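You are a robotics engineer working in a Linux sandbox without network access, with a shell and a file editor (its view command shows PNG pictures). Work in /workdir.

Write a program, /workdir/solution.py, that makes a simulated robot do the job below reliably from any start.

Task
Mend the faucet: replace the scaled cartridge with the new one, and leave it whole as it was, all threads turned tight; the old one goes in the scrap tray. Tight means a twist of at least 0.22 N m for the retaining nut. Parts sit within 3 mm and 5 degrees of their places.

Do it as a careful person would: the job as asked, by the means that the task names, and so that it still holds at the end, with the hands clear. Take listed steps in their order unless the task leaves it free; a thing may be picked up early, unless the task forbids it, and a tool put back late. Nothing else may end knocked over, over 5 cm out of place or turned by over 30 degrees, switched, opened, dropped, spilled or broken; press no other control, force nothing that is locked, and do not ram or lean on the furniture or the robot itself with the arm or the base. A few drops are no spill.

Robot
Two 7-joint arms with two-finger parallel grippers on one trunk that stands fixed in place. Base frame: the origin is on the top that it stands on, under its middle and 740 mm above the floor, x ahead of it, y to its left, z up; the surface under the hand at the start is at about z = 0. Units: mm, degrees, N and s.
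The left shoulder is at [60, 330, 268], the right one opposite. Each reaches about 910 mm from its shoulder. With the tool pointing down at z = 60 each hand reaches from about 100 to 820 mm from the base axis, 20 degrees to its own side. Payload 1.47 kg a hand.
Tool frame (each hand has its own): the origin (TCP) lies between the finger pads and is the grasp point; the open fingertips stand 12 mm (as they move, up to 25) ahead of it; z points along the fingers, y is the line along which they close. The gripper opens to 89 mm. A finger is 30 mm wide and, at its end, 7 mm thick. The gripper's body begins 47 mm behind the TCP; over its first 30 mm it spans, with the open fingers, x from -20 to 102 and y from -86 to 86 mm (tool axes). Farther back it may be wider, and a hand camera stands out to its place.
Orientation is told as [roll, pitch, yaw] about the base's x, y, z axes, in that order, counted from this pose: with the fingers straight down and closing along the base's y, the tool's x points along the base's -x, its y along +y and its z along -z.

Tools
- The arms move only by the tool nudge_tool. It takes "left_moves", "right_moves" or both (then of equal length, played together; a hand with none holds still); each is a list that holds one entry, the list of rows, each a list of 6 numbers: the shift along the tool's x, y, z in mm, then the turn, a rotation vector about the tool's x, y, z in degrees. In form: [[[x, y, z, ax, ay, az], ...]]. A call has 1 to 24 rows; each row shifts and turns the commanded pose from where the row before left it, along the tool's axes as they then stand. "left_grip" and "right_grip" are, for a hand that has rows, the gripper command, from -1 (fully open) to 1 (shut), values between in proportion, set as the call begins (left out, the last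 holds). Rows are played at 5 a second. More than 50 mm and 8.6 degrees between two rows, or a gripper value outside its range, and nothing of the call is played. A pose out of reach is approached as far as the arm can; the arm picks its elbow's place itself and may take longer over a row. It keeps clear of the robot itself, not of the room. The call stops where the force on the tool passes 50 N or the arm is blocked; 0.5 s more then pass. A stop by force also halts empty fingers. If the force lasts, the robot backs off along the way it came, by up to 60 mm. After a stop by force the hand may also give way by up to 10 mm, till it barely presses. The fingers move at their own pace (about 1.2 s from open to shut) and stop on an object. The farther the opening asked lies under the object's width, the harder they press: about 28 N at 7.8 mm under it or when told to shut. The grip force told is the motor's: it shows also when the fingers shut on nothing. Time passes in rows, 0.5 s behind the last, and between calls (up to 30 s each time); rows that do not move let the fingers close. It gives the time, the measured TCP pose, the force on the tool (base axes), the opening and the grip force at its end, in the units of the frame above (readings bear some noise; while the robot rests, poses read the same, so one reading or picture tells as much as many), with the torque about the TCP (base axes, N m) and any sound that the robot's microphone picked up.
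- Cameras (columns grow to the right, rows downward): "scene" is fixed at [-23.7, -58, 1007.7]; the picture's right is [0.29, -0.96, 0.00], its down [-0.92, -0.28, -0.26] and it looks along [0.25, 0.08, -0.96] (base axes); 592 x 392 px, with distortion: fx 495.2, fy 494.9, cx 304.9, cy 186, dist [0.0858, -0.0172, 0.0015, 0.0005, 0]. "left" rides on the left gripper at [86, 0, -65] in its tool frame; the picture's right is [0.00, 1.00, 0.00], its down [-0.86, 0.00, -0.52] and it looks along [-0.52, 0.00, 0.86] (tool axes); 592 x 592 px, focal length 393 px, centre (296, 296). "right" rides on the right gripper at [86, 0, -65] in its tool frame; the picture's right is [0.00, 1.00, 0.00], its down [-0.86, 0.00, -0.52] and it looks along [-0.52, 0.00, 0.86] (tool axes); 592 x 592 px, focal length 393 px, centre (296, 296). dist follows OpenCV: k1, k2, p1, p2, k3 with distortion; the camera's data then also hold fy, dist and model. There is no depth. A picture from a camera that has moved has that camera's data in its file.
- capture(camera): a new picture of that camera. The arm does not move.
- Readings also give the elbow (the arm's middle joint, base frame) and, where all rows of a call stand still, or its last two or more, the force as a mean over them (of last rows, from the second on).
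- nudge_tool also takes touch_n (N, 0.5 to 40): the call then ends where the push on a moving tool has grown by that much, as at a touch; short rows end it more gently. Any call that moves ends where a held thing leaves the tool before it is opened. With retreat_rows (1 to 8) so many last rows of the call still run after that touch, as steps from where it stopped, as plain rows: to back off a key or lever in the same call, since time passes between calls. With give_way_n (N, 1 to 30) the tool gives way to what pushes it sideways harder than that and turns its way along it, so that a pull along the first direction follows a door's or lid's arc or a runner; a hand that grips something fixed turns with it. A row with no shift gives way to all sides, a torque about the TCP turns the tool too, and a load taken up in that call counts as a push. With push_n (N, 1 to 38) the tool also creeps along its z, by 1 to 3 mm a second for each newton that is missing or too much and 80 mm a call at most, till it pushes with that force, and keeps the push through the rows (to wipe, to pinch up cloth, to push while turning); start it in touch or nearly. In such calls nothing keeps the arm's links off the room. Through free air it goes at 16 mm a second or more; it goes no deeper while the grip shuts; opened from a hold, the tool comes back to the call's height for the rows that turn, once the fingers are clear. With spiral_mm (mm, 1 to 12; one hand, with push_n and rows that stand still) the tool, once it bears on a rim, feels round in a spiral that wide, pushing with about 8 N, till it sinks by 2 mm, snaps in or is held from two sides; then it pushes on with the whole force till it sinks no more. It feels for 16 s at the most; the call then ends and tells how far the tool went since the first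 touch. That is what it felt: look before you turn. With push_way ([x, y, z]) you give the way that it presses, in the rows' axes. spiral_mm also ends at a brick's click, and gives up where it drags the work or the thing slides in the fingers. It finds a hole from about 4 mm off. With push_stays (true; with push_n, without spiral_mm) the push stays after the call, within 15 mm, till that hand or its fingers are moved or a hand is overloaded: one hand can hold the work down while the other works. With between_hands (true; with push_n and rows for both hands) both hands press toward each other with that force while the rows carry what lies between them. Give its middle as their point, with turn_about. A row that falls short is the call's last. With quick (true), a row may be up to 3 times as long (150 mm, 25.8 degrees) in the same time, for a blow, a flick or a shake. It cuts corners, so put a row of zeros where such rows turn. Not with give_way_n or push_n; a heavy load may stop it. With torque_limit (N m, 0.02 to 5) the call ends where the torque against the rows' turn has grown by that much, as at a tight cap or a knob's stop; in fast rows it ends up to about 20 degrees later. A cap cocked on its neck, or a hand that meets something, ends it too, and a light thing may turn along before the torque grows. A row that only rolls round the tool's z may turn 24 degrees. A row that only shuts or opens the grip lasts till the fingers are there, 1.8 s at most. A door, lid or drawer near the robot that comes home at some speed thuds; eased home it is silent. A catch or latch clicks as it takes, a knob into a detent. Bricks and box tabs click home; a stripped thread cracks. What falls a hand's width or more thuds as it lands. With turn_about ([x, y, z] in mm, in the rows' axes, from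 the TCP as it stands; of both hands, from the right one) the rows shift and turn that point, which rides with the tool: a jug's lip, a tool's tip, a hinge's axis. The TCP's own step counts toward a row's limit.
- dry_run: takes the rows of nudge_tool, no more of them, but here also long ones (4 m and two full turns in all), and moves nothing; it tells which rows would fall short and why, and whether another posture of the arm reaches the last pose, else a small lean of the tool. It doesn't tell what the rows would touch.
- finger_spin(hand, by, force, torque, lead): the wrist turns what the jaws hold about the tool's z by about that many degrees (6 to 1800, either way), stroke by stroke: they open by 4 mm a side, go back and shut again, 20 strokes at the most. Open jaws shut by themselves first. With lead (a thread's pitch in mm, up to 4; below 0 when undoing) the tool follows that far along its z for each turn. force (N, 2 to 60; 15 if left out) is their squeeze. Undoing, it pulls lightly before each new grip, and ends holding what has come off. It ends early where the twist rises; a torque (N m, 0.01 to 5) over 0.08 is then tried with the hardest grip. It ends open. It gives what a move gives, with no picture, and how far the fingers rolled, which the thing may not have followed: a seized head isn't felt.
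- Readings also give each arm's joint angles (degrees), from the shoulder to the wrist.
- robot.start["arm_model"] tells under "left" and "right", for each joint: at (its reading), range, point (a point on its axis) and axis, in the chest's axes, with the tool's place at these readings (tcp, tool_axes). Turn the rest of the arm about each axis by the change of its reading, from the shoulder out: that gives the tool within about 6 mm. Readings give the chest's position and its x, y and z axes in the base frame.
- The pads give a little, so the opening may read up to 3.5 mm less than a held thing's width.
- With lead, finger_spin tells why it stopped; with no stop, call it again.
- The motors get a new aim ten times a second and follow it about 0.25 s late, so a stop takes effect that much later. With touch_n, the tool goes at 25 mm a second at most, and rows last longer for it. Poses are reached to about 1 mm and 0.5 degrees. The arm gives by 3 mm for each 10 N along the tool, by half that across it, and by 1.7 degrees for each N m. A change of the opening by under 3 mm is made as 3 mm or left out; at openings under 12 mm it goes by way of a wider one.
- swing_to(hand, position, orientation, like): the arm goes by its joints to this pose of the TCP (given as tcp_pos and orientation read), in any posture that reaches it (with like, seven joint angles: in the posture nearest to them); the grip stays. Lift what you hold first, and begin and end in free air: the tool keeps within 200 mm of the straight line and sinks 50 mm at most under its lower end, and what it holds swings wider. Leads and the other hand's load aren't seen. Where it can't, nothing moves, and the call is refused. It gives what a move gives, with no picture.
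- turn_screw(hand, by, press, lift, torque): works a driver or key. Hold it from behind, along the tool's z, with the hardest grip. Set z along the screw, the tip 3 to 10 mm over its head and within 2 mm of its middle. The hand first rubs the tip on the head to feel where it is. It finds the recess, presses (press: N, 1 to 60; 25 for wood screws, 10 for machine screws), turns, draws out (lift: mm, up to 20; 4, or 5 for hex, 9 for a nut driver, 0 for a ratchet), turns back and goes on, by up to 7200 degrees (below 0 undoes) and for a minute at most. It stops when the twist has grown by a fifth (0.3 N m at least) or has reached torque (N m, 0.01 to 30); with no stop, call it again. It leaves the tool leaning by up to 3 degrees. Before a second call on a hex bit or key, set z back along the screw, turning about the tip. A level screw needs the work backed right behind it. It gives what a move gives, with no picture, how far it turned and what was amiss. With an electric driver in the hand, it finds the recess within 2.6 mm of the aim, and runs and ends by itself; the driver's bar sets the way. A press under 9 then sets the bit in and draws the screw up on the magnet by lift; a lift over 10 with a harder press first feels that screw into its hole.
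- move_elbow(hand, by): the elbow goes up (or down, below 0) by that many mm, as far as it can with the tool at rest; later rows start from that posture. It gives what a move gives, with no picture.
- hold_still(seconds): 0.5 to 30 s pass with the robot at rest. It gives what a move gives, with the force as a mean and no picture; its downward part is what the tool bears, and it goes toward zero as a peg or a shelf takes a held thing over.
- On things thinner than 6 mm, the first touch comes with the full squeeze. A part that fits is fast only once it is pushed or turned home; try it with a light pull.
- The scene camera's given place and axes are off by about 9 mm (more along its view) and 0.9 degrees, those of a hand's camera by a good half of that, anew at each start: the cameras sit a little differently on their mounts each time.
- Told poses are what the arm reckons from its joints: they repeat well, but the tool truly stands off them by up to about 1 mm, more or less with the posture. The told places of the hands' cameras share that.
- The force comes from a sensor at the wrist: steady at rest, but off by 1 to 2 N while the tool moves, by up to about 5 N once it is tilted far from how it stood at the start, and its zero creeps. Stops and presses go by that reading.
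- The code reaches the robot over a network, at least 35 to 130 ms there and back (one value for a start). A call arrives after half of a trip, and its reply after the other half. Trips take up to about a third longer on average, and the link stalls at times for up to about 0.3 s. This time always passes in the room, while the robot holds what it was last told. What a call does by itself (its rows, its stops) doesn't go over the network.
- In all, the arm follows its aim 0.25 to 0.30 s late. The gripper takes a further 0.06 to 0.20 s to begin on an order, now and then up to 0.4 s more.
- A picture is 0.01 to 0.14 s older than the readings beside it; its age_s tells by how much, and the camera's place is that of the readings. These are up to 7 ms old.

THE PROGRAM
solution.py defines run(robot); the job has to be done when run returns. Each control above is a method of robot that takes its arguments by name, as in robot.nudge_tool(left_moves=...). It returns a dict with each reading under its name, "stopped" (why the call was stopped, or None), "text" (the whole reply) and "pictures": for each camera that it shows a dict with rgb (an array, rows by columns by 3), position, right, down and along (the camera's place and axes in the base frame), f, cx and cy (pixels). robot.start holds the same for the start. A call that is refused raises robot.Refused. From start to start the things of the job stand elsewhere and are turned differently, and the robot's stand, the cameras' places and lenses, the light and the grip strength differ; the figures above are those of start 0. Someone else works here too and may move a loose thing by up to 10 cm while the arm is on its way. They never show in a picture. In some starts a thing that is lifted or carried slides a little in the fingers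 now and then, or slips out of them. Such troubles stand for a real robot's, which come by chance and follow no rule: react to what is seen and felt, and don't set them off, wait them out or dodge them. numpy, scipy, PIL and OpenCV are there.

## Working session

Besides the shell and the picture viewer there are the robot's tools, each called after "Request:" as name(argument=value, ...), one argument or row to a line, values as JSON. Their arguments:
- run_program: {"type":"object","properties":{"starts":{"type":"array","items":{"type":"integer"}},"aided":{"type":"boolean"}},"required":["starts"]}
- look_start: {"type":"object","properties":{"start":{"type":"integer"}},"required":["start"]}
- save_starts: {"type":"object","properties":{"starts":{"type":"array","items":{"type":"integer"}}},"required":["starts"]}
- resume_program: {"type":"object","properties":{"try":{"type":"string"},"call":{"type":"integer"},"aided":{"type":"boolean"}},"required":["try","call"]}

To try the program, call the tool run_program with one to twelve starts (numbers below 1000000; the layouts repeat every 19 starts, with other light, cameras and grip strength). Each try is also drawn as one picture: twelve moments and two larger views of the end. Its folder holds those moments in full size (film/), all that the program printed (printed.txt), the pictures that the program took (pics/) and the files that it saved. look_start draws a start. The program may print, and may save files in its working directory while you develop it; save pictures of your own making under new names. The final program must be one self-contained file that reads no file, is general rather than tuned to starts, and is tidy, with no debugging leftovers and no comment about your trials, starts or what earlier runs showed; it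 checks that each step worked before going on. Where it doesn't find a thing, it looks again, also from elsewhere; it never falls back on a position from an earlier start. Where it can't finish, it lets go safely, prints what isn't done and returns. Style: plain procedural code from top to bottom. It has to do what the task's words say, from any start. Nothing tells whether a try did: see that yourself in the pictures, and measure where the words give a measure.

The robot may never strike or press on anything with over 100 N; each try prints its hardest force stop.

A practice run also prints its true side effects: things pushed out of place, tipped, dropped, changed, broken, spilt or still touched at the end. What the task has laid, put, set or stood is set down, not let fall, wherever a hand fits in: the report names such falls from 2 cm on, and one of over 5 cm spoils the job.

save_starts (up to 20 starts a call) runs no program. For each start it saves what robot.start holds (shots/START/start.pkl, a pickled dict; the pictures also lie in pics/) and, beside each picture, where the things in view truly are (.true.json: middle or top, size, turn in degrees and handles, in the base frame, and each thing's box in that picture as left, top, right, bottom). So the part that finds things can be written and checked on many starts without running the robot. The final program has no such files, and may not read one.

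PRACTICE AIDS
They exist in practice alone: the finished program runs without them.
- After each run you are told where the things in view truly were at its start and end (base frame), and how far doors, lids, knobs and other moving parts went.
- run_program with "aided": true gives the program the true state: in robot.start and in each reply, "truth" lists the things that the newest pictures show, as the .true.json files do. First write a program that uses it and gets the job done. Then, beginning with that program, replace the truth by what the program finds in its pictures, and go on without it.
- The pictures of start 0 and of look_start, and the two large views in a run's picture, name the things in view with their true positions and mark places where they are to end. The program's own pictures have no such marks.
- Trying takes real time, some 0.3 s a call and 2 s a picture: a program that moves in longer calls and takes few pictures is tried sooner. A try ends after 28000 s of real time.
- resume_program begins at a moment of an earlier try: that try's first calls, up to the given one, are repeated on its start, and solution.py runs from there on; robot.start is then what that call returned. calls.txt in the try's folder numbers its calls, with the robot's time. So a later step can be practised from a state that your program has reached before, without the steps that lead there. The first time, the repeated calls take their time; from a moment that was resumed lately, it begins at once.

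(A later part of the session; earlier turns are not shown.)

```bash
cd /workdir; python3 dev/summ.py 046; cat dev/acts.py; python3 dev/acts.py 046_start191 | tail -120 | cut -c1-260
```

```text
153 1 L:lever *po st27 L:dome *po TUMBLE L:dome st26 L:nut TUMBLE L:nut st36 L:old st86 L:new in130 L:nut in120 pr127 L:dome in116 *sn pr128 L:lever in135 *sn pr156
154 2 L:lever *po TUMBLE L:lever st28 L:dome *po TUMBLE L:dome st24 L:nut st36 L:old st89 nokey L:new st64 nokey L:new in128 L:nut in120 pr127 L:dome in115 *sn pr130 L:lever in135 *sn pr156
190 0 L:lever *po st28 L:dome *po st26 L:nut TUMBLE *th !L:nut !L:nut L:nut st38 L:old st90 nokey nokey L:new in129 L:nut st37 L:nut in119 pr127 L:dome in115 *sn pr131 L:lever TUMBLE *th !L:lever !L:lever L:lever st25 L:lever st29 L:lever in134 *sn pr156
191 1 L:lever *po *th DROP L:lever st27 L:dome *po st25 L:nut TUMBLE L:nut st38 L:old st88 L:new in128 L:nut in119 pr127 L:dome TUMBLE !L:dome !L:dome L:dome st26 L:dome in115 *sn pr131 L:lever st29 L:lever st33 L:lever st29 L:lever st29 L:lever st29 L:lever st29 L:lever st29 L:lever st29 L:lever st29 L:lever st29 L:lever st29 L:lever st29 L:lever st29 L:lever st29 L:lever st29 L:lever st32
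192 2 L:lever *po TUMBLE L:lever st26 L:dome *po st26 L:nut st36 L:old st86 nokey OOR OOR !L:new nokey L:new st64 nokey L:new TUMBLE nokey L:new st82 nokey L:new in128 L:nut in120 pr127 L:dome in116 *sn pr131 L:lever OOR OOR OOR OOR OOR OOR OOR OOR OOR OOR OOR OOR OOR OOR OOR st27 OOR OOR OOR OOR OOR OOR OOR OOR OOR OOR OOR OOR OOR OOR OOR OOR OOR OOR OOR OOR OOR OOR L:lever in135 *sn pr156
193 3 *po R:lever st30 R:dome *po TUMBLE R:dome st24 R:nut DROP st54 R:nut TUMBLE R:nut st35 R:old st87 R:new DROP OOR OOR OOR OOR OOR OOR OOR OOR OOR OOR OOR OOR R:new st30 R:new OOR OOR OOR OOR OOR st66 OOR OOR OOR OOR OOR OOR OOR OOR OOR OOR OOR OOR OOR OOR OOR OOR OOR OOR OOR OOR nokey R:new in128 R:nut in120 pr127 R:dome in115 *sn pr131 R:lever in134 *sn pr156
import re,sys
# acts.py RUN_startN : one line per change of activity
last=None;n=0;mg=999
for l in open(f'/workdir/runs/{sys.argv[1]}/log.txt'):
    m=re.match(r'(\d+) (t\d+) (\S+) ([lr]) (\[.*?\]) o (\[.*?\]).* w (\S+) q (\[.*?\]) eg (-?\d+)',l)
    if m:
        key=(m[3].split('/')[0],m[4])
        if key!=last and last: print(*prev,'n',n,'min eg',mg); n=0; mg=999
        last=key; n+=1; mg=min(mg,int(m[9])); prev=m[1],m[2],m[3],m[4],m[5],'w',m[7],m[8]
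    elif 'TUMBLE' in l or 'leant' in l or 'REFUSED' in l or '## matches' in l or '## grasp' in l: print(l.rstrip()[:110])
   ## grasp True [('dome', [307.1, 250.5], -80, 0.0, 0)]   cpu 0.0
545 t910 grasp/squeeze/set_jaws l [307.4, 251.7, 25.5] w 45.6 [20, -12, -3, 171, -2, 20, 0] n 2 min eg 615
546 t912 take/lift l [307.0, 251.5, 46.0] w 45.6 [20, -18, -2, 171, -2, 27, 0] n 1 min eg 645
554 t926 into_faucet/release l [202.2, 101.5, 163.2] w 66.6 [39, -39, 18, 160, 13, 58, 35] n 7 min eg 707
558 t933 is_home/press_top/bear_down l [202.7, 97.4, 131.2] w 20.4 [38, -34, 21, 162, 14, 50, 36] n 4 min eg 714
560 t935 into_faucet/is_home/press_top l [202.8, 100.0, 161.3] w 23.5 [38, -38, 19, 160, 14, 57, 36] n 2 min eg 724
   ## matches lever 3 [(0.48, [67, -126], 259, 0, 1)] cpu 23.7
577 t948 search/views_round/travel l [53.1, -116.4, 221.1] w 88.7 [54, 2, 30, 114, 11, 71, -129] n 3 min eg 587
584 t979 take/grasp/settle l [60.7, -158.1, 63.9] w 35.4 [70, 12, 18, 141, 2, 6, -15] n 2 min eg 586
   ## grasp True [('lever', [66.5, -125.8], 260, 0.0, 1)]   cpu 0.0
586 t983 grasp/squeeze/set_jaws l [58.5, -171.8, 28.9] w 16.0 [75, 20, 13, 138, -1, 1, -12] n 2 min eg 583
587 t985 take/lift l [67.1, -126.9, 48.5] w 16.0 [63, 11, 24, 148, 2, 1, -16] n 1 min eg 581
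592 t1003 set_aside/stand/bear_down l [44.0, -164.9, 29.0] w 16.0 [56, 22, 31, 138, -2, 5, -33] n 3 min eg 548
593 t1005 stand/release/set_jaws l [44.1, -164.8, 29.0] w 35.4 [56, 22, 31, 138, -2, 5, -33] n 1 min eg 547
594 t1006 set_aside/stand/release l [53.1, -150.5, 74.2] w 35.4 [42, 13, 45, 141, 5, 12, -39] n 1 min eg 557
604 t1009 take/grasp/settle l [51.0, -153.9, 64.3] w 35.4 [45, 15, 42, 140, 2, 10, -37] n 2 min eg 552
   ## grasp True [('lever', [67.5, -124.8], 240, 0.0, 1)]   cpu 0.0
606 t1013 grasp/squeeze/set_jaws l [44.4, -165.2, 29.1] w 16.0 [55, 22, 31, 138, -3, 5, -32] n 2 min eg 546
607 t1015 take/lift l [67.7, -125.7, 47.6] w 16.0 [37, 16, 47, 146, 2, 6, -40] n 1 min eg 540
614 t1037 set_aside/stand/bear_down l [44.0, -164.9, 33.2] w 16.0 [54, 22, 33, 138, -5, 6, -30] n 5 min eg 544
615 t1039 stand/release/set_jaws l [44.1, -164.8, 33.1] w 35.4 [54, 22, 33, 138, -5, 6, -30] n 1 min eg 544
616 t1040 set_aside/stand/release l [52.8, -149.8, 79.3] w 35.4 [38, 13, 48, 141, 3, 13, -38] n 1 min eg 555
626 t1044 take/grasp/settle l [50.6, -154.7, 65.0] w 35.4 [43, 16, 43, 140, 0, 10, -35] n 2 min eg 549
   ## grasp True [('lever', [67.5, -124.8], 240, 0.0, 1)]   cpu 0.0
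628 t1048 grasp/squeeze/set_jaws l [43.6, -165.1, 28.9] w 16.0 [54, 23, 32, 138, -6, 5, -29] n 2 min eg 542
629 t1050 take/lift l [66.1, -126.0, 48.0] w 16.0 [35, 16, 48, 146, -1, 6, -37] n 1 min eg 536
636 t1072 set_aside/stand/bear_down l [43.8, -165.8, 29.0] w 16.0 [53, 23, 33, 137, -9, 6, -28] n 5 min eg 540
637 t1074 stand/release/set_jaws l [43.8, -165.7, 28.9] w 35.4 [53, 23, 33, 137, -9, 5, -28] n 1 min eg 540
638 t1075 set_aside/stand/release l [51.8, -149.7, 75.5] w 35.4 [37, 14, 50, 141, 0, 12, -35] n 1 min eg 548
648 t1078 take/grasp/settle l [50.6, -154.6, 64.0] w 35.4 [41, 17, 45, 140, -3, 10, -32] n 2 min eg 543
   ## grasp True [('lever', [67.5, -124.8], 240, 0.0, 1)]   cpu 0.0
650 t1082 grasp/squeeze/set_jaws l [44.5, -165.5, 28.8] w 16.0 [52, 23, 33, 137, -9, 6, -27] n 2 min eg 538
651 t1084 take/lift l [67.7, -126.2, 47.6] w 16.0 [34, 17, 49, 145, -4, 6, -34] n 1 min eg 532
657 t1104 set_aside/stand/bear_down l [43.9, -165.8, 29.0] w 16.0 [52, 24, 34, 137, -11, 5, -26] n 4 min eg 536
658 t1106 stand/release/set_jaws l [43.7, -165.4, 28.7] w 35.4 [52, 24, 34, 137, -11, 6, -26] n 1 min eg 536
659 t1108 set_aside/stand/release l [52.4, -151.1, 75.6] w 35.4 [35, 15, 51, 141, -3, 12, -33] n 1 min eg 543
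669 t1111 take/grasp/settle l [49.9, -154.1, 63.5] w 35.4 [40, 17, 46, 140, -6, 10, -30] n 2 min eg 539
   ## grasp True [('lever', [67.5, -124.8], 240, 0.0, 1)]   cpu 0.0
671 t1114 grasp/squeeze/set_jaws l [44.2, -165.0, 29.1] w 16.0 [51, 24, 34, 137, -12, 6, -25] n 2 min eg 535
672 t1117 take/lift l [66.3, -126.0, 47.9] w 16.0 [32, 17, 50, 145, -7, 6, -32] n 1 min eg 529
677 t1134 set_aside/stand/bear_down l [44.4, -165.4, 29.1] w 16.0 [51, 24, 35, 137, -14, 6, -24] n 3 min eg 533
678 t1136 stand/release/set_jaws l [44.4, -165.4, 29.0] w 35.4 [51, 24, 35, 137, -14, 6, -24] n 1 min eg 533
679 t1137 set_aside/stand/release l [52.9, -149.8, 74.1] w 35.4 [33, 16, 52, 141, -5, 12, -31] n 1 min eg 539
689 t1141 take/grasp/settle l [50.2, -154.0, 63.6] w 35.4 [38, 18, 47, 140, -8, 11, -28] n 2 min eg 535
   ## grasp True [('lever', [67.5, -124.8], 240, 0.0, 1)]   cpu 0.0
691 t1144 grasp/squeeze/set_jaws l [43.9, -164.7, 29.2] w 16.0 [50, 24, 35, 137, -14, 6, -23] n 2 min eg 532
692 t1146 take/lift l [66.8, -125.7, 47.2] w 16.0 [31, 18, 50, 145, -10, 6, -30] n 1 min eg 525
698 t1166 set_aside/stand/bear_down l [44.1, -165.7, 28.9] w 16.0 [50, 24, 35, 137, -16, 6, -22] n 4 min eg 530
699 t1167 stand/release/set_jaws l [44.5, -164.7, 28.3] w 35.4 [50, 24, 35, 137, -16, 6, -22] n 1 min eg 530
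700 t1168 set_aside/stand/release l [53.0, -150.0, 74.6] w 35.4 [32, 16, 53, 141, -7, 12, -29] n 1 min eg 535
710 t1171 take/grasp/settle l [50.6, -153.8, 64.2] w 35.4 [37, 18, 48, 140, -10, 11, -27] n 2 min eg 532
   ## grasp True [('lever', [67.5, -124.8], 240, 0.0, 1)]   cpu 0.0
712 t1175 grasp/squeeze/set_jaws l [43.9, -164.8, 29.2] w 16.0 [49, 24, 35, 137, -17, 6, -22] n 2 min eg 530
713 t1177 take/lift l [66.8, -125.3, 47.7] w 16.0 [30, 18, 51, 145, -12, 7, -29] n 1 min eg 523
719 t1196 set_aside/stand/bear_down l [44.0, -165.3, 28.9] w 16.0 [49, 24, 36, 137, -18, 6, -20] n 4 min eg 528
720 t1198 stand/release/set_jaws l [44.0, -165.3, 28.8] w 35.4 [49, 25, 36, 137, -18, 6, -20] n 1 min eg 528
721 t1199 set_aside/stand/release l [52.7, -149.6, 74.4] w 35.4 [31, 17, 54, 141, -9, 12, -28] n 1 min eg 533
731 t1202 take/grasp/settle l [50.9, -153.5, 64.9] w 35.4 [35, 19, 50, 140, -12, 11, -26] n 2 min eg 529
   ## grasp True [('lever', [67.5, -124.8], 240, 0.0, 1)]   cpu 0.0
733 t1206 grasp/squeeze/set_jaws l [44.0, -165.4, 29.1] w 16.0 [48, 25, 36, 137, -18, 6, -20] n 2 min eg 527
734 t1208 take/lift l [66.6, -125.3, 48.7] w 16.0 [29, 18, 52, 145, -14, 7, -27] n 1 min eg 520
741 t1229 set_aside/stand/bear_down l [44.2, -165.1, 29.2] w 16.0 [48, 25, 37, 137, -20, 6, -19] n 5 min eg 525
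742 t1230 stand/release/set_jaws l [44.5, -165.2, 28.4] w 35.4 [48, 25, 36, 137, -20, 6, -19] n 1 min eg 525
743 t1232 set_aside/stand/release l [52.3, -149.3, 74.6] w 35.4 [30, 17, 55, 141, -11, 12, -26] n 1 min eg 530
753 t1235 take/grasp/settle l [50.3, -153.9, 64.5] w 35.4 [35, 19, 50, 140, -14, 11, -24] n 2 min eg 526
   ## grasp True [('lever', [67.5, -124.8], 240, 0.0, 1)]   cpu 0.0
755 t1238 grasp/squeeze/set_jaws l [44.3, -165.5, 29.1] w 16.0 [48, 25, 37, 137, -20, 7, -19] n 2 min eg 525
756 t1241 take/lift l [66.5, -125.2, 48.3] w 16.0 [28, 19, 52, 145, -16, 7, -26] n 1 min eg 518
762 t1259 set_aside/stand/bear_down l [44.1, -165.1, 29.0] w 16.0 [47, 25, 37, 137, -22, 7, -18] n 4 min eg 523
763 t1260 stand/release/set_jaws l [44.2, -165.0, 28.3] w 35.4 [47, 25, 37, 137, -22, 7, -18] n 1 min eg 523
764 t1262 set_aside/stand/release l [52.5, -149.7, 74.8] w 35.4 [29, 18, 56, 140, -13, 13, -25] n 1 min eg 527
774 t1265 take/grasp/settle l [50.3, -153.6, 63.9] w 35.4 [34, 19, 51, 140, -15, 11, -23] n 2 min eg 524
   ## grasp True [('lever', [67.5, -124.8], 240, 0.0, 1)]   cpu 0.0
776 t1269 grasp/squeeze/set_jaws l [44.2, -164.7, 29.0] w 16.0 [47, 25, 37, 137, -22, 7, -18] n 2 min eg 523
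777 t1271 take/lift l [66.8, -125.1, 47.7] w 16.0 [28, 19, 53, 145, -17, 7, -25] n 1 min eg 516
805 t1339 set_aside/stand/bear_down l [43.8, -165.6, 29.0] w 16.0 [47, 25, 37, 136, -23, 7, -17] n 26 min eg 521
806 t1340 stand/release/set_jaws l [43.7, -165.4, 28.3] w 35.4 [47, 25, 37, 136, -23, 7, -16] n 1 min eg 521
807 t1341 set_aside/stand/release l [53.0, -150.4, 75.0] w 35.4 [28, 18, 56, 140, -14, 13, -24] n 1 min eg 524
817 t1344 take/grasp/settle l [50.1, -154.5, 65.0] w 35.4 [33, 20, 51, 139, -17, 12, -22] n 2 min eg 522
   ## grasp True [('lever', [67.5, -124.8], 240, 0.0, 1)]   cpu 0.0
819 t1348 grasp/squeeze/set_jaws l [44.2, -165.9, 29.2] w 16.0 [46, 25, 38, 136, -23, 7, -17] n 2 min eg 520
820 t1350 take/lift l [65.9, -125.9, 48.6] w 16.0 [27, 19, 53, 145, -19, 7, -23] n 1 min eg 515
848 t1419 set_aside/stand/bear_down l [44.4, -165.7, 28.9] w 16.0 [46, 26, 38, 136, -24, 7, -16] n 26 min eg 519
849 t1420 stand/release/set_jaws l [44.5, -165.5, 28.4] w 35.4 [46, 26, 38, 136, -25, 7, -16] n 1 min eg 519
850 t1422 set_aside/stand/release l [52.7, -149.7, 74.0] w 35.4 [28, 18, 57, 140, -16, 13, -23] n 1 min eg 522
860 t1425 take/grasp/settle l [49.9, -154.0, 64.0] w 35.4 [33, 20, 52, 139, -18, 11, -21] n 2 min eg 520
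   ## grasp True [('lever', [67.5, -124.8], 240, 0.0, 1)]   cpu 0.0
862 t1429 grasp/squeeze/set_jaws l [43.9, -165.0, 28.9] w 16.0 [46, 26, 38, 136, -25, 7, -16] n 2 min eg 519
863 t1431 take/lift l [66.4, -125.6, 47.6] w 16.0 [27, 20, 53, 145, -20, 8, -22] n 1 min eg 512
869 t1450 set_aside/stand/bear_down l [44.2, -165.1, 28.8] w 16.0 [45, 26, 38, 136, -26, 7, -15] n 4 min eg 517
870 t1452 stand/release/set_jaws l [44.3, -165.1, 28.8] w 35.4 [45, 26, 38, 136, -26, 7, -15] n 1 min eg 517
871 t1453 set_aside/stand/release l [52.7, -149.3, 75.0] w 35.4 [27, 19, 58, 140, -17, 13, -22] n 1 min eg 520
882 t1457 take/grasp/settle l [50.3, -153.1, 64.2] w 35.4 [32, 20, 52, 139, -19, 12, -20] n 3 min eg 518
   ## grasp True [('lever', [67.5, -124.8], 240, 0.0, 1)]   cpu 0.0
884 t1461 grasp/squeeze/set_jaws l [42.8, -165.1, 28.7] w 16.0 [46, 26, 38, 136, -26, 7, -15] n 2 min eg 518
885 t1464 take/lift l [66.2, -124.6, 47.2] w 16.0 [27, 20, 53, 145, -21, 7, -22] n 1 min eg 511
892 t1485 set_aside/stand/bear_down l [44.1, -166.1, 28.9] w 16.0 [45, 26, 39, 136, -27, 7, -14] n 5 min eg 516
893 t1486 stand/release/set_jaws l [44.5, -165.7, 28.5] w 35.4 [45, 26, 38, 136, -27, 7, -14] n 1 min eg 516
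894 t1487 set_aside/stand/release l [52.8, -149.9, 75.0] w 35.4 [26, 19, 58, 140, -18, 13, -21] n 1 min eg 519
905 t1492 take/grasp/settle l [50.1, -154.1, 64.2] w 35.4 [32, 21, 52, 139, -20, 12, -19] n 3 min eg 516
   ## grasp True [('lever', [67.5, -124.8], 240, 0.0, 1)]   cpu 0.0
907 t1495 grasp/squeeze/set_jaws l [44.0, -165.3, 29.0] w 16.0 [45, 26, 39, 136, -27, 7, -14] n 2 min eg 516
908 t1497 take/lift l [66.3, -126.1, 48.0] w 16.0 [27, 20, 53, 145, -22, 8, -21] n 1 min eg 510
914 t1516 set_aside/stand/bear_down l [44.0, -165.5, 29.0] w 16.0 [45, 26, 39, 136, -28, 7, -13] n 4 min eg 515
915 t1518 stand/release/set_jaws l [44.4, -165.6, 28.3] w 35.4 [45, 26, 39, 136, -28, 7, -13] n 1 min eg 515
916 t1519 set_aside/stand/release l [52.8, -149.7, 74.1] w 35.4 [26, 19, 58, 140, -19, 13, -20] n 1 min eg 517
926 t1522 take/grasp/settle l [50.3, -154.3, 64.9] w 35.4 [31, 21, 53, 139, -21, 12, -19] n 2 min eg 515
   ## grasp True [('lever', [67.5, -124.8], 240, 0.0, 1)]   cpu 0.0
928 t1526 grasp/squeeze/set_jaws l [43.8, -165.4, 29.2] w 16.0 [45, 26, 39, 136, -28, 7, -13] n 2 min eg 515
929 t1528 take/lift l [67.0, -126.1, 48.4] w 16.0 [26, 20, 54, 145, -23, 7, -20] n 1 min eg 509
935 t1547 set_aside/stand/bear_down l [43.8, -165.2, 29.0] w 16.0 [44, 26, 39, 136, -29, 7, -13] n 4 min eg 514
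936 t1549 stand/release/set_jaws l [44.0, -165.5, 28.5] w 35.4 [44, 26, 39, 136, -29, 7, -13] n 1 min eg 514
937 t1550 set_aside/stand/release l [52.6, -149.4, 74.4] w 35.4 [25, 20, 58, 140, -20, 13, -20] n 1 min eg 515
947 t1553 take/grasp/settle l [50.6, -154.0, 63.8] w 35.4 [31, 21, 53, 139, -22, 12, -18] n 2 min eg 513
   ## grasp True [('lever', [67.5, -124.8], 240, 0.0, 1)]   cpu 0.0
949 t1557 grasp/squeeze/set_jaws l [43.6, -165.4, 29.0] w 16.0 [44, 26, 39, 136, -28, 7, -13] n 2 min eg 514
950 t1559 take/lift l [66.3, -126.0, 47.9] w 16.0 [26, 21, 54, 145, -24, 8, -20] n 1 min eg 507
955 t1576 set_aside/stand/bear_down l [44.3, -165.3, 32.5] w 16.0 [43, 26, 40, 136, -29, 8, -12] n 3 min eg 513
956 t1577 stand/release/set_jaws l [44.2, -165.0, 31.2] w 35.4 [43, 26, 40, 136, -29, 8, -12] n 1 min eg 513
957 t1578 set_aside/stand/release l [52.5, -149.5, 78.4] w 35.4 [24, 19, 60, 140, -19, 14, -20] n 1 min eg 514
```

View /workdir/runs/046_start191/film.png

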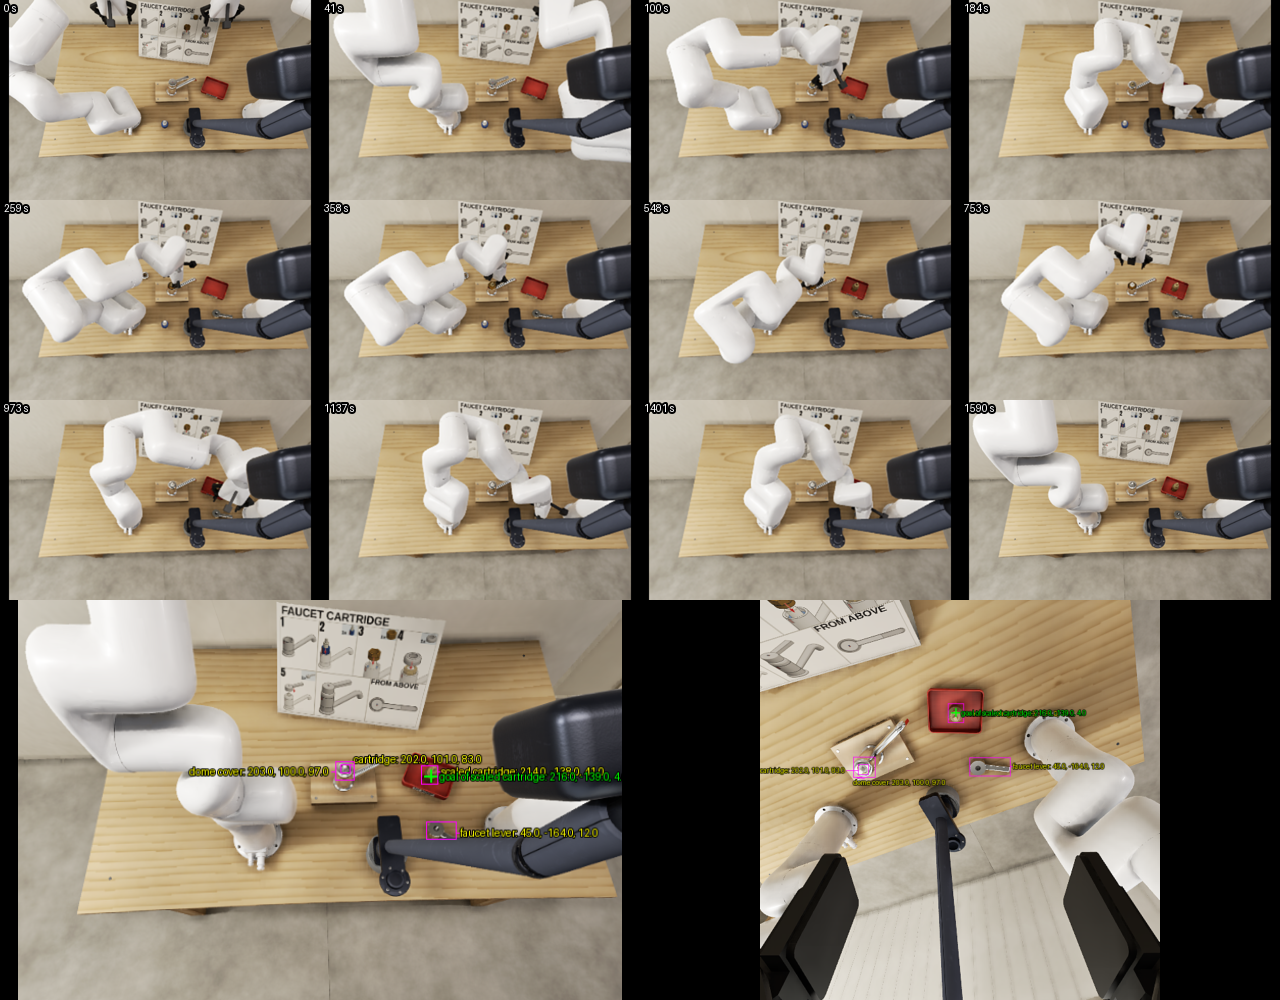

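```bash
cd /workdir; grep -n "" runs/046_start191/log.txt | awk -F: '{print}' | grep -E "^[0-9]+:(58[4-9]|59[0-9]|60[0-9]|61[0-4]) " | cut -c1-280; python3 dev/acts.py 046_start191 | head -40 | cut -c1-200
```

```text
536:584 t979 take/grasp/settle l [60.7, -158.1, 63.9] o [0.0, 20.0, 79.4] F [-0.4, 0.7, 0.5] Tz 0.03 ff 0.0 w 35.4 q [70, 12, 18, 141, 2, 6, -15] eg 586 
537:585 t981 grasp/ease_to/glide l [58.9, -171.8, 28.4] o [0.0, 20.1, 79.4] F [0.0, 0.1, 1.7] Tz 0.03 ff 0.1 w 35.4 q [75, 20, 13, 138, -1, 1, -12] eg 583 {'touch_n': 8}
538:586 t983 grasp/squeeze/set_jaws l [58.5, -171.8, 28.9] o [-0.1, 20.1, 79.3] F [-0.2, 1.0, 3.3] Tz -0.01 ff 27.8 w 16.0 q [75, 20, 13, 138, -1, 1, -12] eg 584 {'grip': 1.0}
540:587 t985 take/lift l [67.1, -126.9, 48.5] o [0.0, 20.2, 79.4] F [-1.0, 0.2, -0.8] Tz 0.06 ff 27.6 w 16.0 q [63, 11, 24, 148, 2, 1, -16] eg 581 
541:590 t998 set_aside/stand/travel l [44.5, -165.0, 50.3] o [-0.2, 20.1, 60.1] F [-0.9, 0.7, -1.0] Tz 0.06 ff 27.9 w 16.0 q [52, 19, 35, 138, 0, 8, -34] eg 552 
542:591 t1001 set_aside/stand/bear_down l [44.6, -165.6, 38.6] o [-0.2, 20.1, 60.2] F [-0.5, 0.7, -0.7] Tz 0.04 ff 27.6 w 16.0 q [55, 21, 33, 138, -1, 7, -33] eg 549 {'push_n': 4}
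543:592 t1003 set_aside/stand/bear_down l [44.0, -164.9, 29.0] o [-0.1, 20.0, 60.2] F [-0.6, 3.1, 5.2] Tz 0.04 ff 28.5 w 16.0 q [56, 22, 31, 138, -2, 5, -33] eg 548 {'push_n': 4}
544:593 t1005 stand/release/set_jaws l [44.1, -164.8, 29.0] o [-0.2, 20.1, 60.2] F [-0.6, 0.5, 0.7] Tz 0.04 ff 0.1 w 35.4 q [56, 22, 31, 138, -2, 5, -33] eg 547 {'grip': 0.21}
545:594 t1006 set_aside/stand/release l [53.1, -150.5, 74.2] o [-0.3, 20.1, 60.2] F [-0.9, 0.4, 0.8] Tz 0.05 ff 0.1 w 35.4 q [42, 13, 45, 141, 5, 12, -39] eg 557 
546:595    dry over_over/choose_grip/best_grip/in_reach left hand would fall short: row 2, 3 (row 2: the arm would meet the other arm; short by 21.0 mm and 5.0 degrees; another posture of the arm reaches th
547:596    dry over_over/choose_grip/best_grip/in_reach left hand would fall short: row 13, 14, 15, 16 (row 13: the arm would meet the other arm; short by 83.0 mm and 4.0 degrees; another posture of the arm
548:597    dry over_over/choose_grip/best_grip/in_reach left hand would fall short: row 2, 3 (row 2: the arm would meet the other arm; short by 21.0 mm and 5.0 degrees; another posture of the arm reaches th
549:598    dry over_over/choose_grip/best_grip/in_reach left hand would fall short: row 13, 14, 15, 16 (row 13: the arm would meet the other arm; short by 83.0 mm and 4.0 degrees; another posture of the arm
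550:599    dry over_over/choose_grip/best_grip/in_reach left hand would fall short: row 3 (row 3: the arm would meet the other arm; short by 28.0 mm and 6.0 degrees; another posture of the arm reaches the l
551:600    dry over_over/choose_grip/best_grip/in_reach left hand would fall short: row 13 (row 13: the arm would meet the other arm; short by 20.0 mm and 1.0 degrees; another posture of the arm reaches the
552:603 t1008 take/hover_over/travel l [53.1, -150.0, 75.8] o [-0.2, 20.1, 60.2] F [-0.8, 0.5, 0.6] Tz 0.05 ff 0.1 w 35.4 q [42, 13, 45, 141, 6, 12, -39] eg 558 {'grip': 0.21}
554:604 t1009 take/grasp/settle l [51.0, -153.9, 64.3] o [-0.1, 20.0, 60.2] F [-0.8, 0.2, 0.7] Tz 0.04 ff 0.1 w 35.4 q [45, 15, 42, 140, 2, 10, -37] eg 552 
555:605 t1012 grasp/ease_to/glide l [44.6, -165.1, 28.6] o [-0.1, 20.0, 60.0] F [-0.8, 0.6, 0.4] Tz 0.05 ff 0.1 w 35.4 q [55, 23, 31, 138, -3, 5, -32] eg 546 {'touch_n': 8}
556:606 t1013 grasp/squeeze/set_jaws l [44.4, -165.2, 29.1] o [-0.1, 20.0, 60.0] F [-1.3, 1.5, 3.0] Tz 0.05 ff 27.8 w 16.0 q [55, 22, 31, 138, -3, 5, -32] eg 546 {'grip': 1.0}
558:607 t1015 take/lift l [67.7, -125.7, 47.6] o [-0.1, 20.0, 60.1] F [-0.9, 0.4, -0.6] Tz 0.04 ff 28.1 w 16.0 q [37, 16, 47, 146, 2, 6, -40] eg 540 
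559:610 t1028 set_aside/stand/travel l [44.0, -165.3, 50.1] o [-0.1, 20.0, 60.0] F [-0.3, 0.5, -0.6] Tz 0.03 ff 27.4 w 16.0 q [50, 19, 37, 138, -3, 9, -32] eg 547 
560:611 t1030 set_aside/stand/bear_down l [44.0, -165.8, 38.9] o [-0.1, 20.0, 60.0] F [-0.6, 0.4, -0.6] Tz 0.04 ff 28.0 w 16.0 q [53, 21, 34, 138, -4, 7, -31] eg 544 {'push_n': 4}
561:612 t1033 set_aside/stand/bear_down l [43.9, -165.8, 33.3] o [-0.2, 20.1, 60.0] F [-1.1, -1.0, 2.9] Tz 0.03 ff 28.2 w 16.0 q [54, 22, 33, 138, -5, 6, -30] eg 544 {'push_n': 4}
562:613 t1035 set_aside/stand/bear_down l [44.0, -164.9, 33.2] o [-0.2, 20.0, 60.0] F [-0.7, 0.0, 1.7] Tz 0.04 ff 27.8 w 16.0 q [54, 22, 33, 138, -5, 6, -30] eg 544 {'push_n': 4}
563:614 t1037 set_aside/stand/bear_down l [44.0, -164.9, 33.2] o [-0.2, 19.9, 60.0] F [-0.9, 1.0, 3.4] Tz 0.05 ff 28.1 w 16.0 q [54, 22, 33, 138, -5, 6, -30] eg 544 {'push_n': 4}
3 t5 survey/overview/retire r [268.4, -174.8, 600.3] w 88.7 [36, -15, 0, 64, 0, 130, -60] n 3 min eg 999
16 t21 survey/overview/retire l [320.0, 330.0, 600.3] w 88.7 [-1, -15, 0, 64, 0, 130, 59] n 7 min eg 999
25 t32 survey/overview/travel r [259.1, -110.0, 449.1] w 88.7 [-29, -67, 42, 110, 19, 101, 49] n 4 min eg 999
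37 t55 centre_on_faucet/travel l [202.8, 100.5, 183.5] w 88.7 [62, -39, -4, 157, -3, 60, -102] n 4 min eg 666
41 t60 hover_over/choose_grip/retire r [268.4, -174.7, 600.0] w 88.7 [34, -15, 1, 64, 0, 130, 59] n 3 min eg 641
45 t66 take/grasp/settle l [203.2, 100.2, 172.1] w 62.9 [42, -39, 15, 159, 11, 59, -21] n 2 min eg 722
   ## grasp True [('lever', [202.5, 100.2], 290, 107.0, 0)]   cpu 0.0
47 t70 grasp/squeeze/set_jaws l [202.9, 100.3, 133.3] w 41.5 [42, -34, 16, 163, 12, 50, -21] n 2 min eg 708
49 t72 take/lift l [203.0, 100.0, 162.6] w 41.5 [42, -38, 15, 160, 11, 57, -21] n 2 min eg 711
52 t86 set_aside/stand/travel l [161.7, 28.4, 134.3] w 26.9 [46, -23, 25, 154, 13, 47, -16] n 1 min eg 674
   ## matches lever 3 [(0.42, [47, -99], 266, 0, 1)] cpu 25.7
65 t102 search/views_round/travel l [145.6, 29.0, 221.7] w 88.7 [76, -26, -10, 142, 9, 69, -116] n 4 min eg 616
74 t138 take/grasp/settle l [46.4, -99.2, 64.5] w 62.9 [54, 10, 36, 136, -11, 35, 6] n 3 min eg 579
   ## grasp True [('lever', [47.0, -99.4], 266, 0.0, 1)]   cpu 0.0
76 t142 grasp/squeeze/set_jaws l [46.9, -99.6, 27.2] w 41.5 [57, 17, 32, 136, -18, 29, 11] n 2 min eg 565
77 t143 take/lift l [46.9, -98.9, 47.3] w 41.5 [55, 13, 35, 137, -14, 32, 8] n 1 min eg 571
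105 t222 set_aside/stand/bear_down l [68.1, -125.8, 27.1] w 41.5 [56, 21, 31, 131, -20, 32, 3] n 26 min eg 551
106 t223 stand/release/set_jaws l [67.8, -124.7, 25.2] w 62.9 [56, 21, 31, 131, -21, 31, 4] n 1 min eg 550
107 t224 set_aside/stand/release l [67.9, -124.4, 75.5] w 62.9 [52, 13, 36, 131, -13, 38, -1] n 1 min eg 567
111 t228 take/grasp/settle l [202.3, 100.2, 151.7] w 66.0 [39, -37, 19, 161, 14, 55, -23] n 2 min eg 725
   ## grasp True [('dome', [202.5, 100.2], 290, 88.0, 0)]   cpu 0.0
113 t232 grasp/squeeze/set_jaws l [202.8, 100.4, 113.4] w 45.6 [39, -31, 21, 164, 15, 46, -23] n 2 min eg 706
115 t234 take/lift l [202.6, 99.8, 161.1] w 45.6 [39, -38, 18, 160, 13, 57, -23] n 2 min eg 711
120 t253 set_aside/stand/bear_down l [308.3, 249.7, 25.2] w 45.6 [21, -11, -4, 171, -2, 20, -60] n 3 min eg 613
121 t255 stand/release/set_jaws l [308.1, 249.8, 25.2] w 66.6 [21, -11, -4, 171, -2, 20, -60] n 1 min eg 613
122 t256 set_aside/stand/release l [307.7, 249.8, 73.4] w 66.6 [21, -25, -4, 169, -3, 35, -59] n 1 min eg 677
131 t263 take/grasp/settle l [202.4, 101.0, 153.6] w 52.7 [32, -39, 25, 160, 19, 57, 5] n 3 min eg 730
   ## grasp True [('nut', [202.5, 100.2], 263, 80.0, 0)]   cpu 0.0
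133 t266 grasp/squeeze/set_jaws l [202.2, 100.6, 115.1] w 32.0 [32, -34, 28, 164, 20, 48, 5] n 2 min eg 726
136 t270 unscrew/regrip_nut/settle l [202.2, 100.7, 115.3] w 46.2 [55, -30, 3, 165, 1, 45, -100] n 3 min eg 667
137 t272 regrip_nut/squeeze/set_jaws l [202.9, 99.7, 115.9] w 32.0 [55, -30, 3, 165, 1, 45, -100] n 1 min eg 667
138 t273 take/lift/unscrew l [202.9, 99.7, 115.9] w 32.0 [55, -30, 3, 165, 1, 45, -100] n 1 min eg 667
140 t277 lift/unscrew/is_fast l [203.3, 99.9, 116.8] w 32.0 [21, -38, 40, 163, 30, 51, 57] n 2 min eg 760
141 t278 unscrew/is_fast/upward_force l [203.4, 99.9, 116.8] w 32.0 [21, -38, 40, 163, 30, 51, 57] n 1 min eg 760
142 t279 lift/unscrew/is_fast l [203.4, 99.9, 116.9] w 32.0 [21, -38, 40, 163, 30, 51, 57] n 1 min eg 760
146 t285 unscrew/regrip_nut/settle l [202.4, 100.7, 116.0] w 46.2 [56, -31, 2, 165, 1, 45, -100] n 4 min eg 667
147 t287 regrip_nut/squeeze/set_jaws l [202.6, 99.9, 117.1] w 32.0 [56, -31, 2, 165, 1, 45, -100] n 1 min eg 668
148 t287 take/lift/unscrew l [202.6, 99.9, 117.1] w 32.0 [56, -31, 2, 165, 1, 45, -100] n 1 min eg 668
150 t292 lift/unscrew/is_fast l [203.4, 100.1, 118.1] w 32.0 [21, -38, 40, 163, 30, 51, 58] n 2 min eg 760
151 t293 unscrew/is_fast/upward_force l [203.4, 100.2, 118.1] w 32.0 [21, -38, 40, 163, 30, 51, 57] n 1 min eg 760Traceback (most recent call last):
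  File "/workdir/dev/acts.py", line 10, in <module>
    elif 'TUMBLE' in l or 'leant' in l or 'REFUSED' in l or '## matches' in l or '## grasp' in l: print(l.rstrip()[:110])
                                                                                                  ~~~~~^^^^^^^^^^^^^^^^^^
BrokenPipeError: [Errno 32] Broken pipe
```

```bash
cd /workdir; grep -B1 "out of reach" runs/046_start192/log.txt | grep -v "^--" | cut -c1-250 | sed -n '1,12p;30,44p;70,82p'; echo; grep -B1 "out of reach" runs/046_start193/log.txt | grep -v "^--" | cut -c1-250 | sed -n '1,8p;24,40p'
```

```text
216 t388 grasp/ease_to/glide l [207.4, 329.8, 87.6] o [0.0, -0.3, -156.0] F [0.3, 0.3, 0.2] Tz -0.01 ff 0.1 w 30.1 q [47, -115, -66, 181, -65, 115, 72] eg 1004 {'touch_n': 8}
   >> left hand out of reach, approached as far as the arm can: row 8 (row 8: joint 2, 4 at its end (1 is at the shoulder); short by 6.0 mm and 0.0 degrees)
217 t389 grasp/ease_to/glide l [208.0, 330.7, 86.7] o [-0.5, -0.5, -156.0] F [0.2, 0.3, 0.2] Tz -0.01 ff 0.1 w 30.1 q [48, -115, -66, 181, -65, 115, 73] eg 1005 {'touch_n': 8}
   >> left hand out of reach, approached as far as the arm can: row 2 (row 2: joint 2, 4 at its end (1 is at the shoulder); short by 4.0 mm and 0.0 degrees)
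541 t892 set_aside/stand/travel r [210.3, -97.7, 383.4] o [0.1, 0.4, -146.5] F [-0.4, 0.0, 0.0] Tz 0.0 ff 27.4 w 41.6 q [62, -37, -3, 124, -2, 93, 26] eg 234 {'by': 200}
   >> right hand out of reach, approached as far as the arm can: row 1
543 t894 set_aside/stand/travel r [208.5, -94.0, 363.7] o [0.0, -0.1, -142.7] F [-0.5, -0.2, -0.1] Tz 0.0 ff 28.0 w 41.6 q [63, -38, -3, 127, -2, 90, 23] eg 231 {'by': 200}
   >> right hand out of reach, approached as far as the arm can: row 1
545 t895 set_aside/stand/travel r [206.6, -91.5, 344.3] o [-0.1, 0.2, -138.5] F [-0.4, -0.1, -0.1] Tz -0.01 ff 28.2 w 41.6 q [64, -38, -3, 131, -2, 87, 19] eg 229 {'by': 200}
   >> right hand out of reach, approached as far as the arm can: row 1
547 t897 set_aside/stand/travel r [205.7, -88.0, 324.6] o [0.0, 0.1, -134.7] F [-0.3, -0.2, 0.0] Tz -0.01 ff 28.1 w 41.6 q [64, -38, -4, 134, -2, 84, 16] eg 227 {'by': 200}
   >> right hand out of reach, approached as far as the arm can: row 1
   >> right hand out of reach, approached as far as the arm can: row 1
567 t914 set_aside/stand/travel r [187.9, -56.8, 128.7] o [-0.2, 0.2, -95.6] F [-0.3, 0.2, -0.1] Tz 0.0 ff 28.6 w 41.6 q [76, -25, -12, 158, -6, 46, -14] eg 226 {'by': 200}
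   >> right hand out of reach, approached as far as the arm can: row 1
569 t916 set_aside/stand/travel r [186.0, -54.0, 109.5] o [0.0, 0.2, -91.7] F [-0.3, 0.2, -0.1] Tz 0.0 ff 27.9 w 41.6 q [77, -22, -12, 159, -6, 41, -17] eg 233 {'by': 200}
   >> right hand out of reach, approached as far as the arm can: row 1
682 t949 search/views_round/travel r [260.2, -110.8, 242.1] o [0.1, 0.2, -161.2] F [-0.3, 0.1, 0.0] Tz -0.01 ff 0.1 w 88.3 q [60, -36, -11, 146, -7, 69, 35] eg 232 {'by': 200}
   >> right hand out of reach, approached as far as the arm can: row 1
684 t951 search/views_round/travel r [260.1, -110.9, 241.9] o [-0.1, 0.0, -153.8] F [-0.3, -0.1, -0.1] Tz -0.01 ff 0.0 w 88.3 q [62, -36, -12, 146, -7, 69, 28] eg 228 {'by': 200}
   >> right hand out of reach, approached as far as the arm can: row 1
686 t952 search/views_round/travel r [260.0, -110.7, 241.7] o [-0.1, 0.0, -146.7] F [-0.3, 0.3, -0.1] Tz 0.0 ff 0.0 w 88.3 q [63, -36, -13, 146, -8, 69, 22] eg 223 {'by': 200}
   >> right hand out of reach, approached as far as the arm can: row 1
688 t954 search/views_round/travel r [260.0, -110.7, 241.4] o [-0.1, 0.0, -139.4] F [-0.4, -0.1, 0.0] Tz -0.01 ff 0.1 w 88.3 q [65, -36, -14, 146, -9, 70, 15] eg 219 {'by': 200}
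   >> right hand out of reach, approached as far as the arm can: row 1
690 t956 search/views_round/travel r [260.0, -111.0, 241.0] o [-0.1, 0.0, -132.1] F [0.0, 0.0, 0.1] Tz 0.0 ff 0.1 w 88.3 q [51, -35, -3, 146, -1, 69, 1] eg 262 {'by': 200}
   >> right hand out of reach, approached as far as the arm can: row 1
   >> right hand out of reach, approached as far as the arm can: row 1
723 t1005 choose_grip/retire/travel r [162.2, -79.0, 289.0] o [0.1, 0.2, -13.9] F [-0.4, -0.1, -0.1] Tz -0.01 ff 0.2 w 88.3 q [70, -41, -1, 142, -1, 79, -97] eg 210 {'by': 200}
   >> right hand out of reach, approached as far as the arm can: row 1
725 t1006 choose_grip/retire/travel r [174.7, -82.7, 308.4] o [0.2, 0.2, -21.4] F [-0.6, 0.0, 0.1] Tz -0.01 ff 0.1 w 88.3 q [67, -41, -1, 138, -1, 82, -92] eg 217 {'by': 200}
   >> right hand out of reach, approached as far as the arm can: row 1
727 t1008 choose_grip/retire/travel r [186.6, -86.6, 328.3] o [0.1, 0.1, -28.7] F [-0.6, 0.1, 0.2] Tz 0.0 ff 0.0 w 88.3 q [65, -40, -1, 135, -1, 85, -87] eg 225 {'by': 200}
   >> right hand out of reach, approached as far as the arm can: row 1
729 t1010 choose_grip/retire/travel r [198.9, -90.7, 347.3] o [0.2, 0.1, -36.0] F [-0.7, -0.2, 0.0] Tz -0.01 ff 0.1 w 88.3 q [62, -39, -1, 131, -1, 87, -82] eg 233 {'by': 200}
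   >> right hand out of reach, approached as far as the arm can: row 1

288 t483 likely_spots/overview/travel l [230.6, 115.4, 539.5] o [-0.1, 12.4, 128.2] F [0.2, -0.1, 0.8] Tz 0.01 ff 0.0 w 88.7 q [65, -34, -6, 97, -5, 105, 6] eg 223 {'by': 200}
   >> left hand out of reach, approached as far as the arm can: row 1
290 t485 likely_spots/overview/travel l [233.1, 114.0, 532.5] o [0.2, 13.8, 121.1] F [-0.1, -0.2, 0.3] Tz 0.0 ff 0.0 w 88.7 q [67, -36, -8, 100, -5, 102, 0] eg 215 {'by': 200}
   >> left hand out of reach, approached as far as the arm can: row 1
292 t486 likely_spots/overview/travel l [235.9, 114.7, 524.7] o [0.0, 15.5, 113.8] F [-0.2, -0.1, 0.4] Tz 0.0 ff 0.2 w 88.7 q [69, -39, -10, 103, -4, 99, -7] eg 204 {'by': 200}
   >> left hand out of reach, approached as far as the arm can: row 1
294 t488 likely_spots/overview/travel l [238.3, 113.1, 516.6] o [0.0, 17.3, 106.9] F [-0.3, 0.2, 0.5] Tz 0.02 ff 0.1 w 88.7 q [56, -39, -6, 106, 2, 96, -21] eg 237 {'by': 200}
   >> left hand out of reach, approached as far as the arm can: row 1
   >> left hand out of reach, approached as far as the arm can: row 1
519 t831 set_aside/stand/travel l [200.9, 78.6, 322.6] o [-0.1, -0.2, 153.9] F [-0.3, 0.0, -0.2] Tz 0.0 ff 27.8 w 22.8 q [61, -37, 0, 134, 0, 83, 35] eg 233 {'by': 200}
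   >> left hand out of reach, approached as far as the arm can: row 1
521 t833 set_aside/stand/travel l [200.5, 76.6, 302.6] o [-0.1, -0.2, 152.6] F [-0.2, 0.3, -0.2] Tz 0.0 ff 27.8 w 22.8 q [61, -37, 0, 137, 0, 80, 33] eg 233 {'by': 200}
   >> left hand out of reach, approached as far as the arm can: row 1
523 t834 set_aside/stand/travel l [199.5, 73.4, 283.1] o [0.0, -0.1, 151.3] F [-0.3, -0.2, -0.3] Tz 0.0 ff 28.2 w 22.8 q [61, -37, 0, 140, 0, 76, 32] eg 233 {'by': 200}
   >> left hand out of reach, approached as far as the arm can: row 1
525 t836 set_aside/stand/travel l [198.5, 70.6, 263.1] o [0.0, 0.0, 150.3] F [-0.4, -0.2, -0.4] Tz 0.0 ff 28.0 w 22.8 q [61, -36, 0, 143, 0, 73, 32] eg 233 {'by': 200}
   >> left hand out of reach, approached as far as the arm can: row 1
527 t838 set_aside/stand/travel l [198.1, 68.1, 243.3] o [0.1, 0.0, 149.1] F [-0.4, -0.2, -0.2] Tz 0.01 ff 27.5 w 22.8 q [62, -35, 0, 146, 0, 69, 31] eg 234 {'by': 200}
   >> left hand out of reach, approached as far as the arm can: row 1
652 t872 search/views_round/travel l [188.8, 39.5, 209.8] o [0.0, -0.1, 124.2] F [-0.2, 0.1, 0.4] Tz 0.0 ff 0.1 w 88.7 q [69, -29, -3, 147, -1, 62, 11] eg 228 {'by': 200}
   >> left hand out of reach, approached as far as the arm can: row 1
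654 t874 search/views_round/travel l [184.7, 35.8, 210.0] o [0.0, -0.1, 116.8] F [-0.4, 0.1, 0.5] Tz 0.0 ff 0.1 w 88.7 q [73, -28, -5, 146, -3, 62, 6] eg 222 {'by': 200}
   >> left hand out of reach, approached as far as the arm can: row 1
656 t876 search/views_round/travel l [180.8, 31.1, 210.2] o [0.0, -0.1, 109.8] F [-0.4, 0.0, 0.3] Tz 0.01 ff 0.0 w 88.7 q [74, -28, -6, 146, -3, 61, 0] eg 220 {'by': 200}
   >> left hand out of reach, approached as far as the arm can: row 1
```

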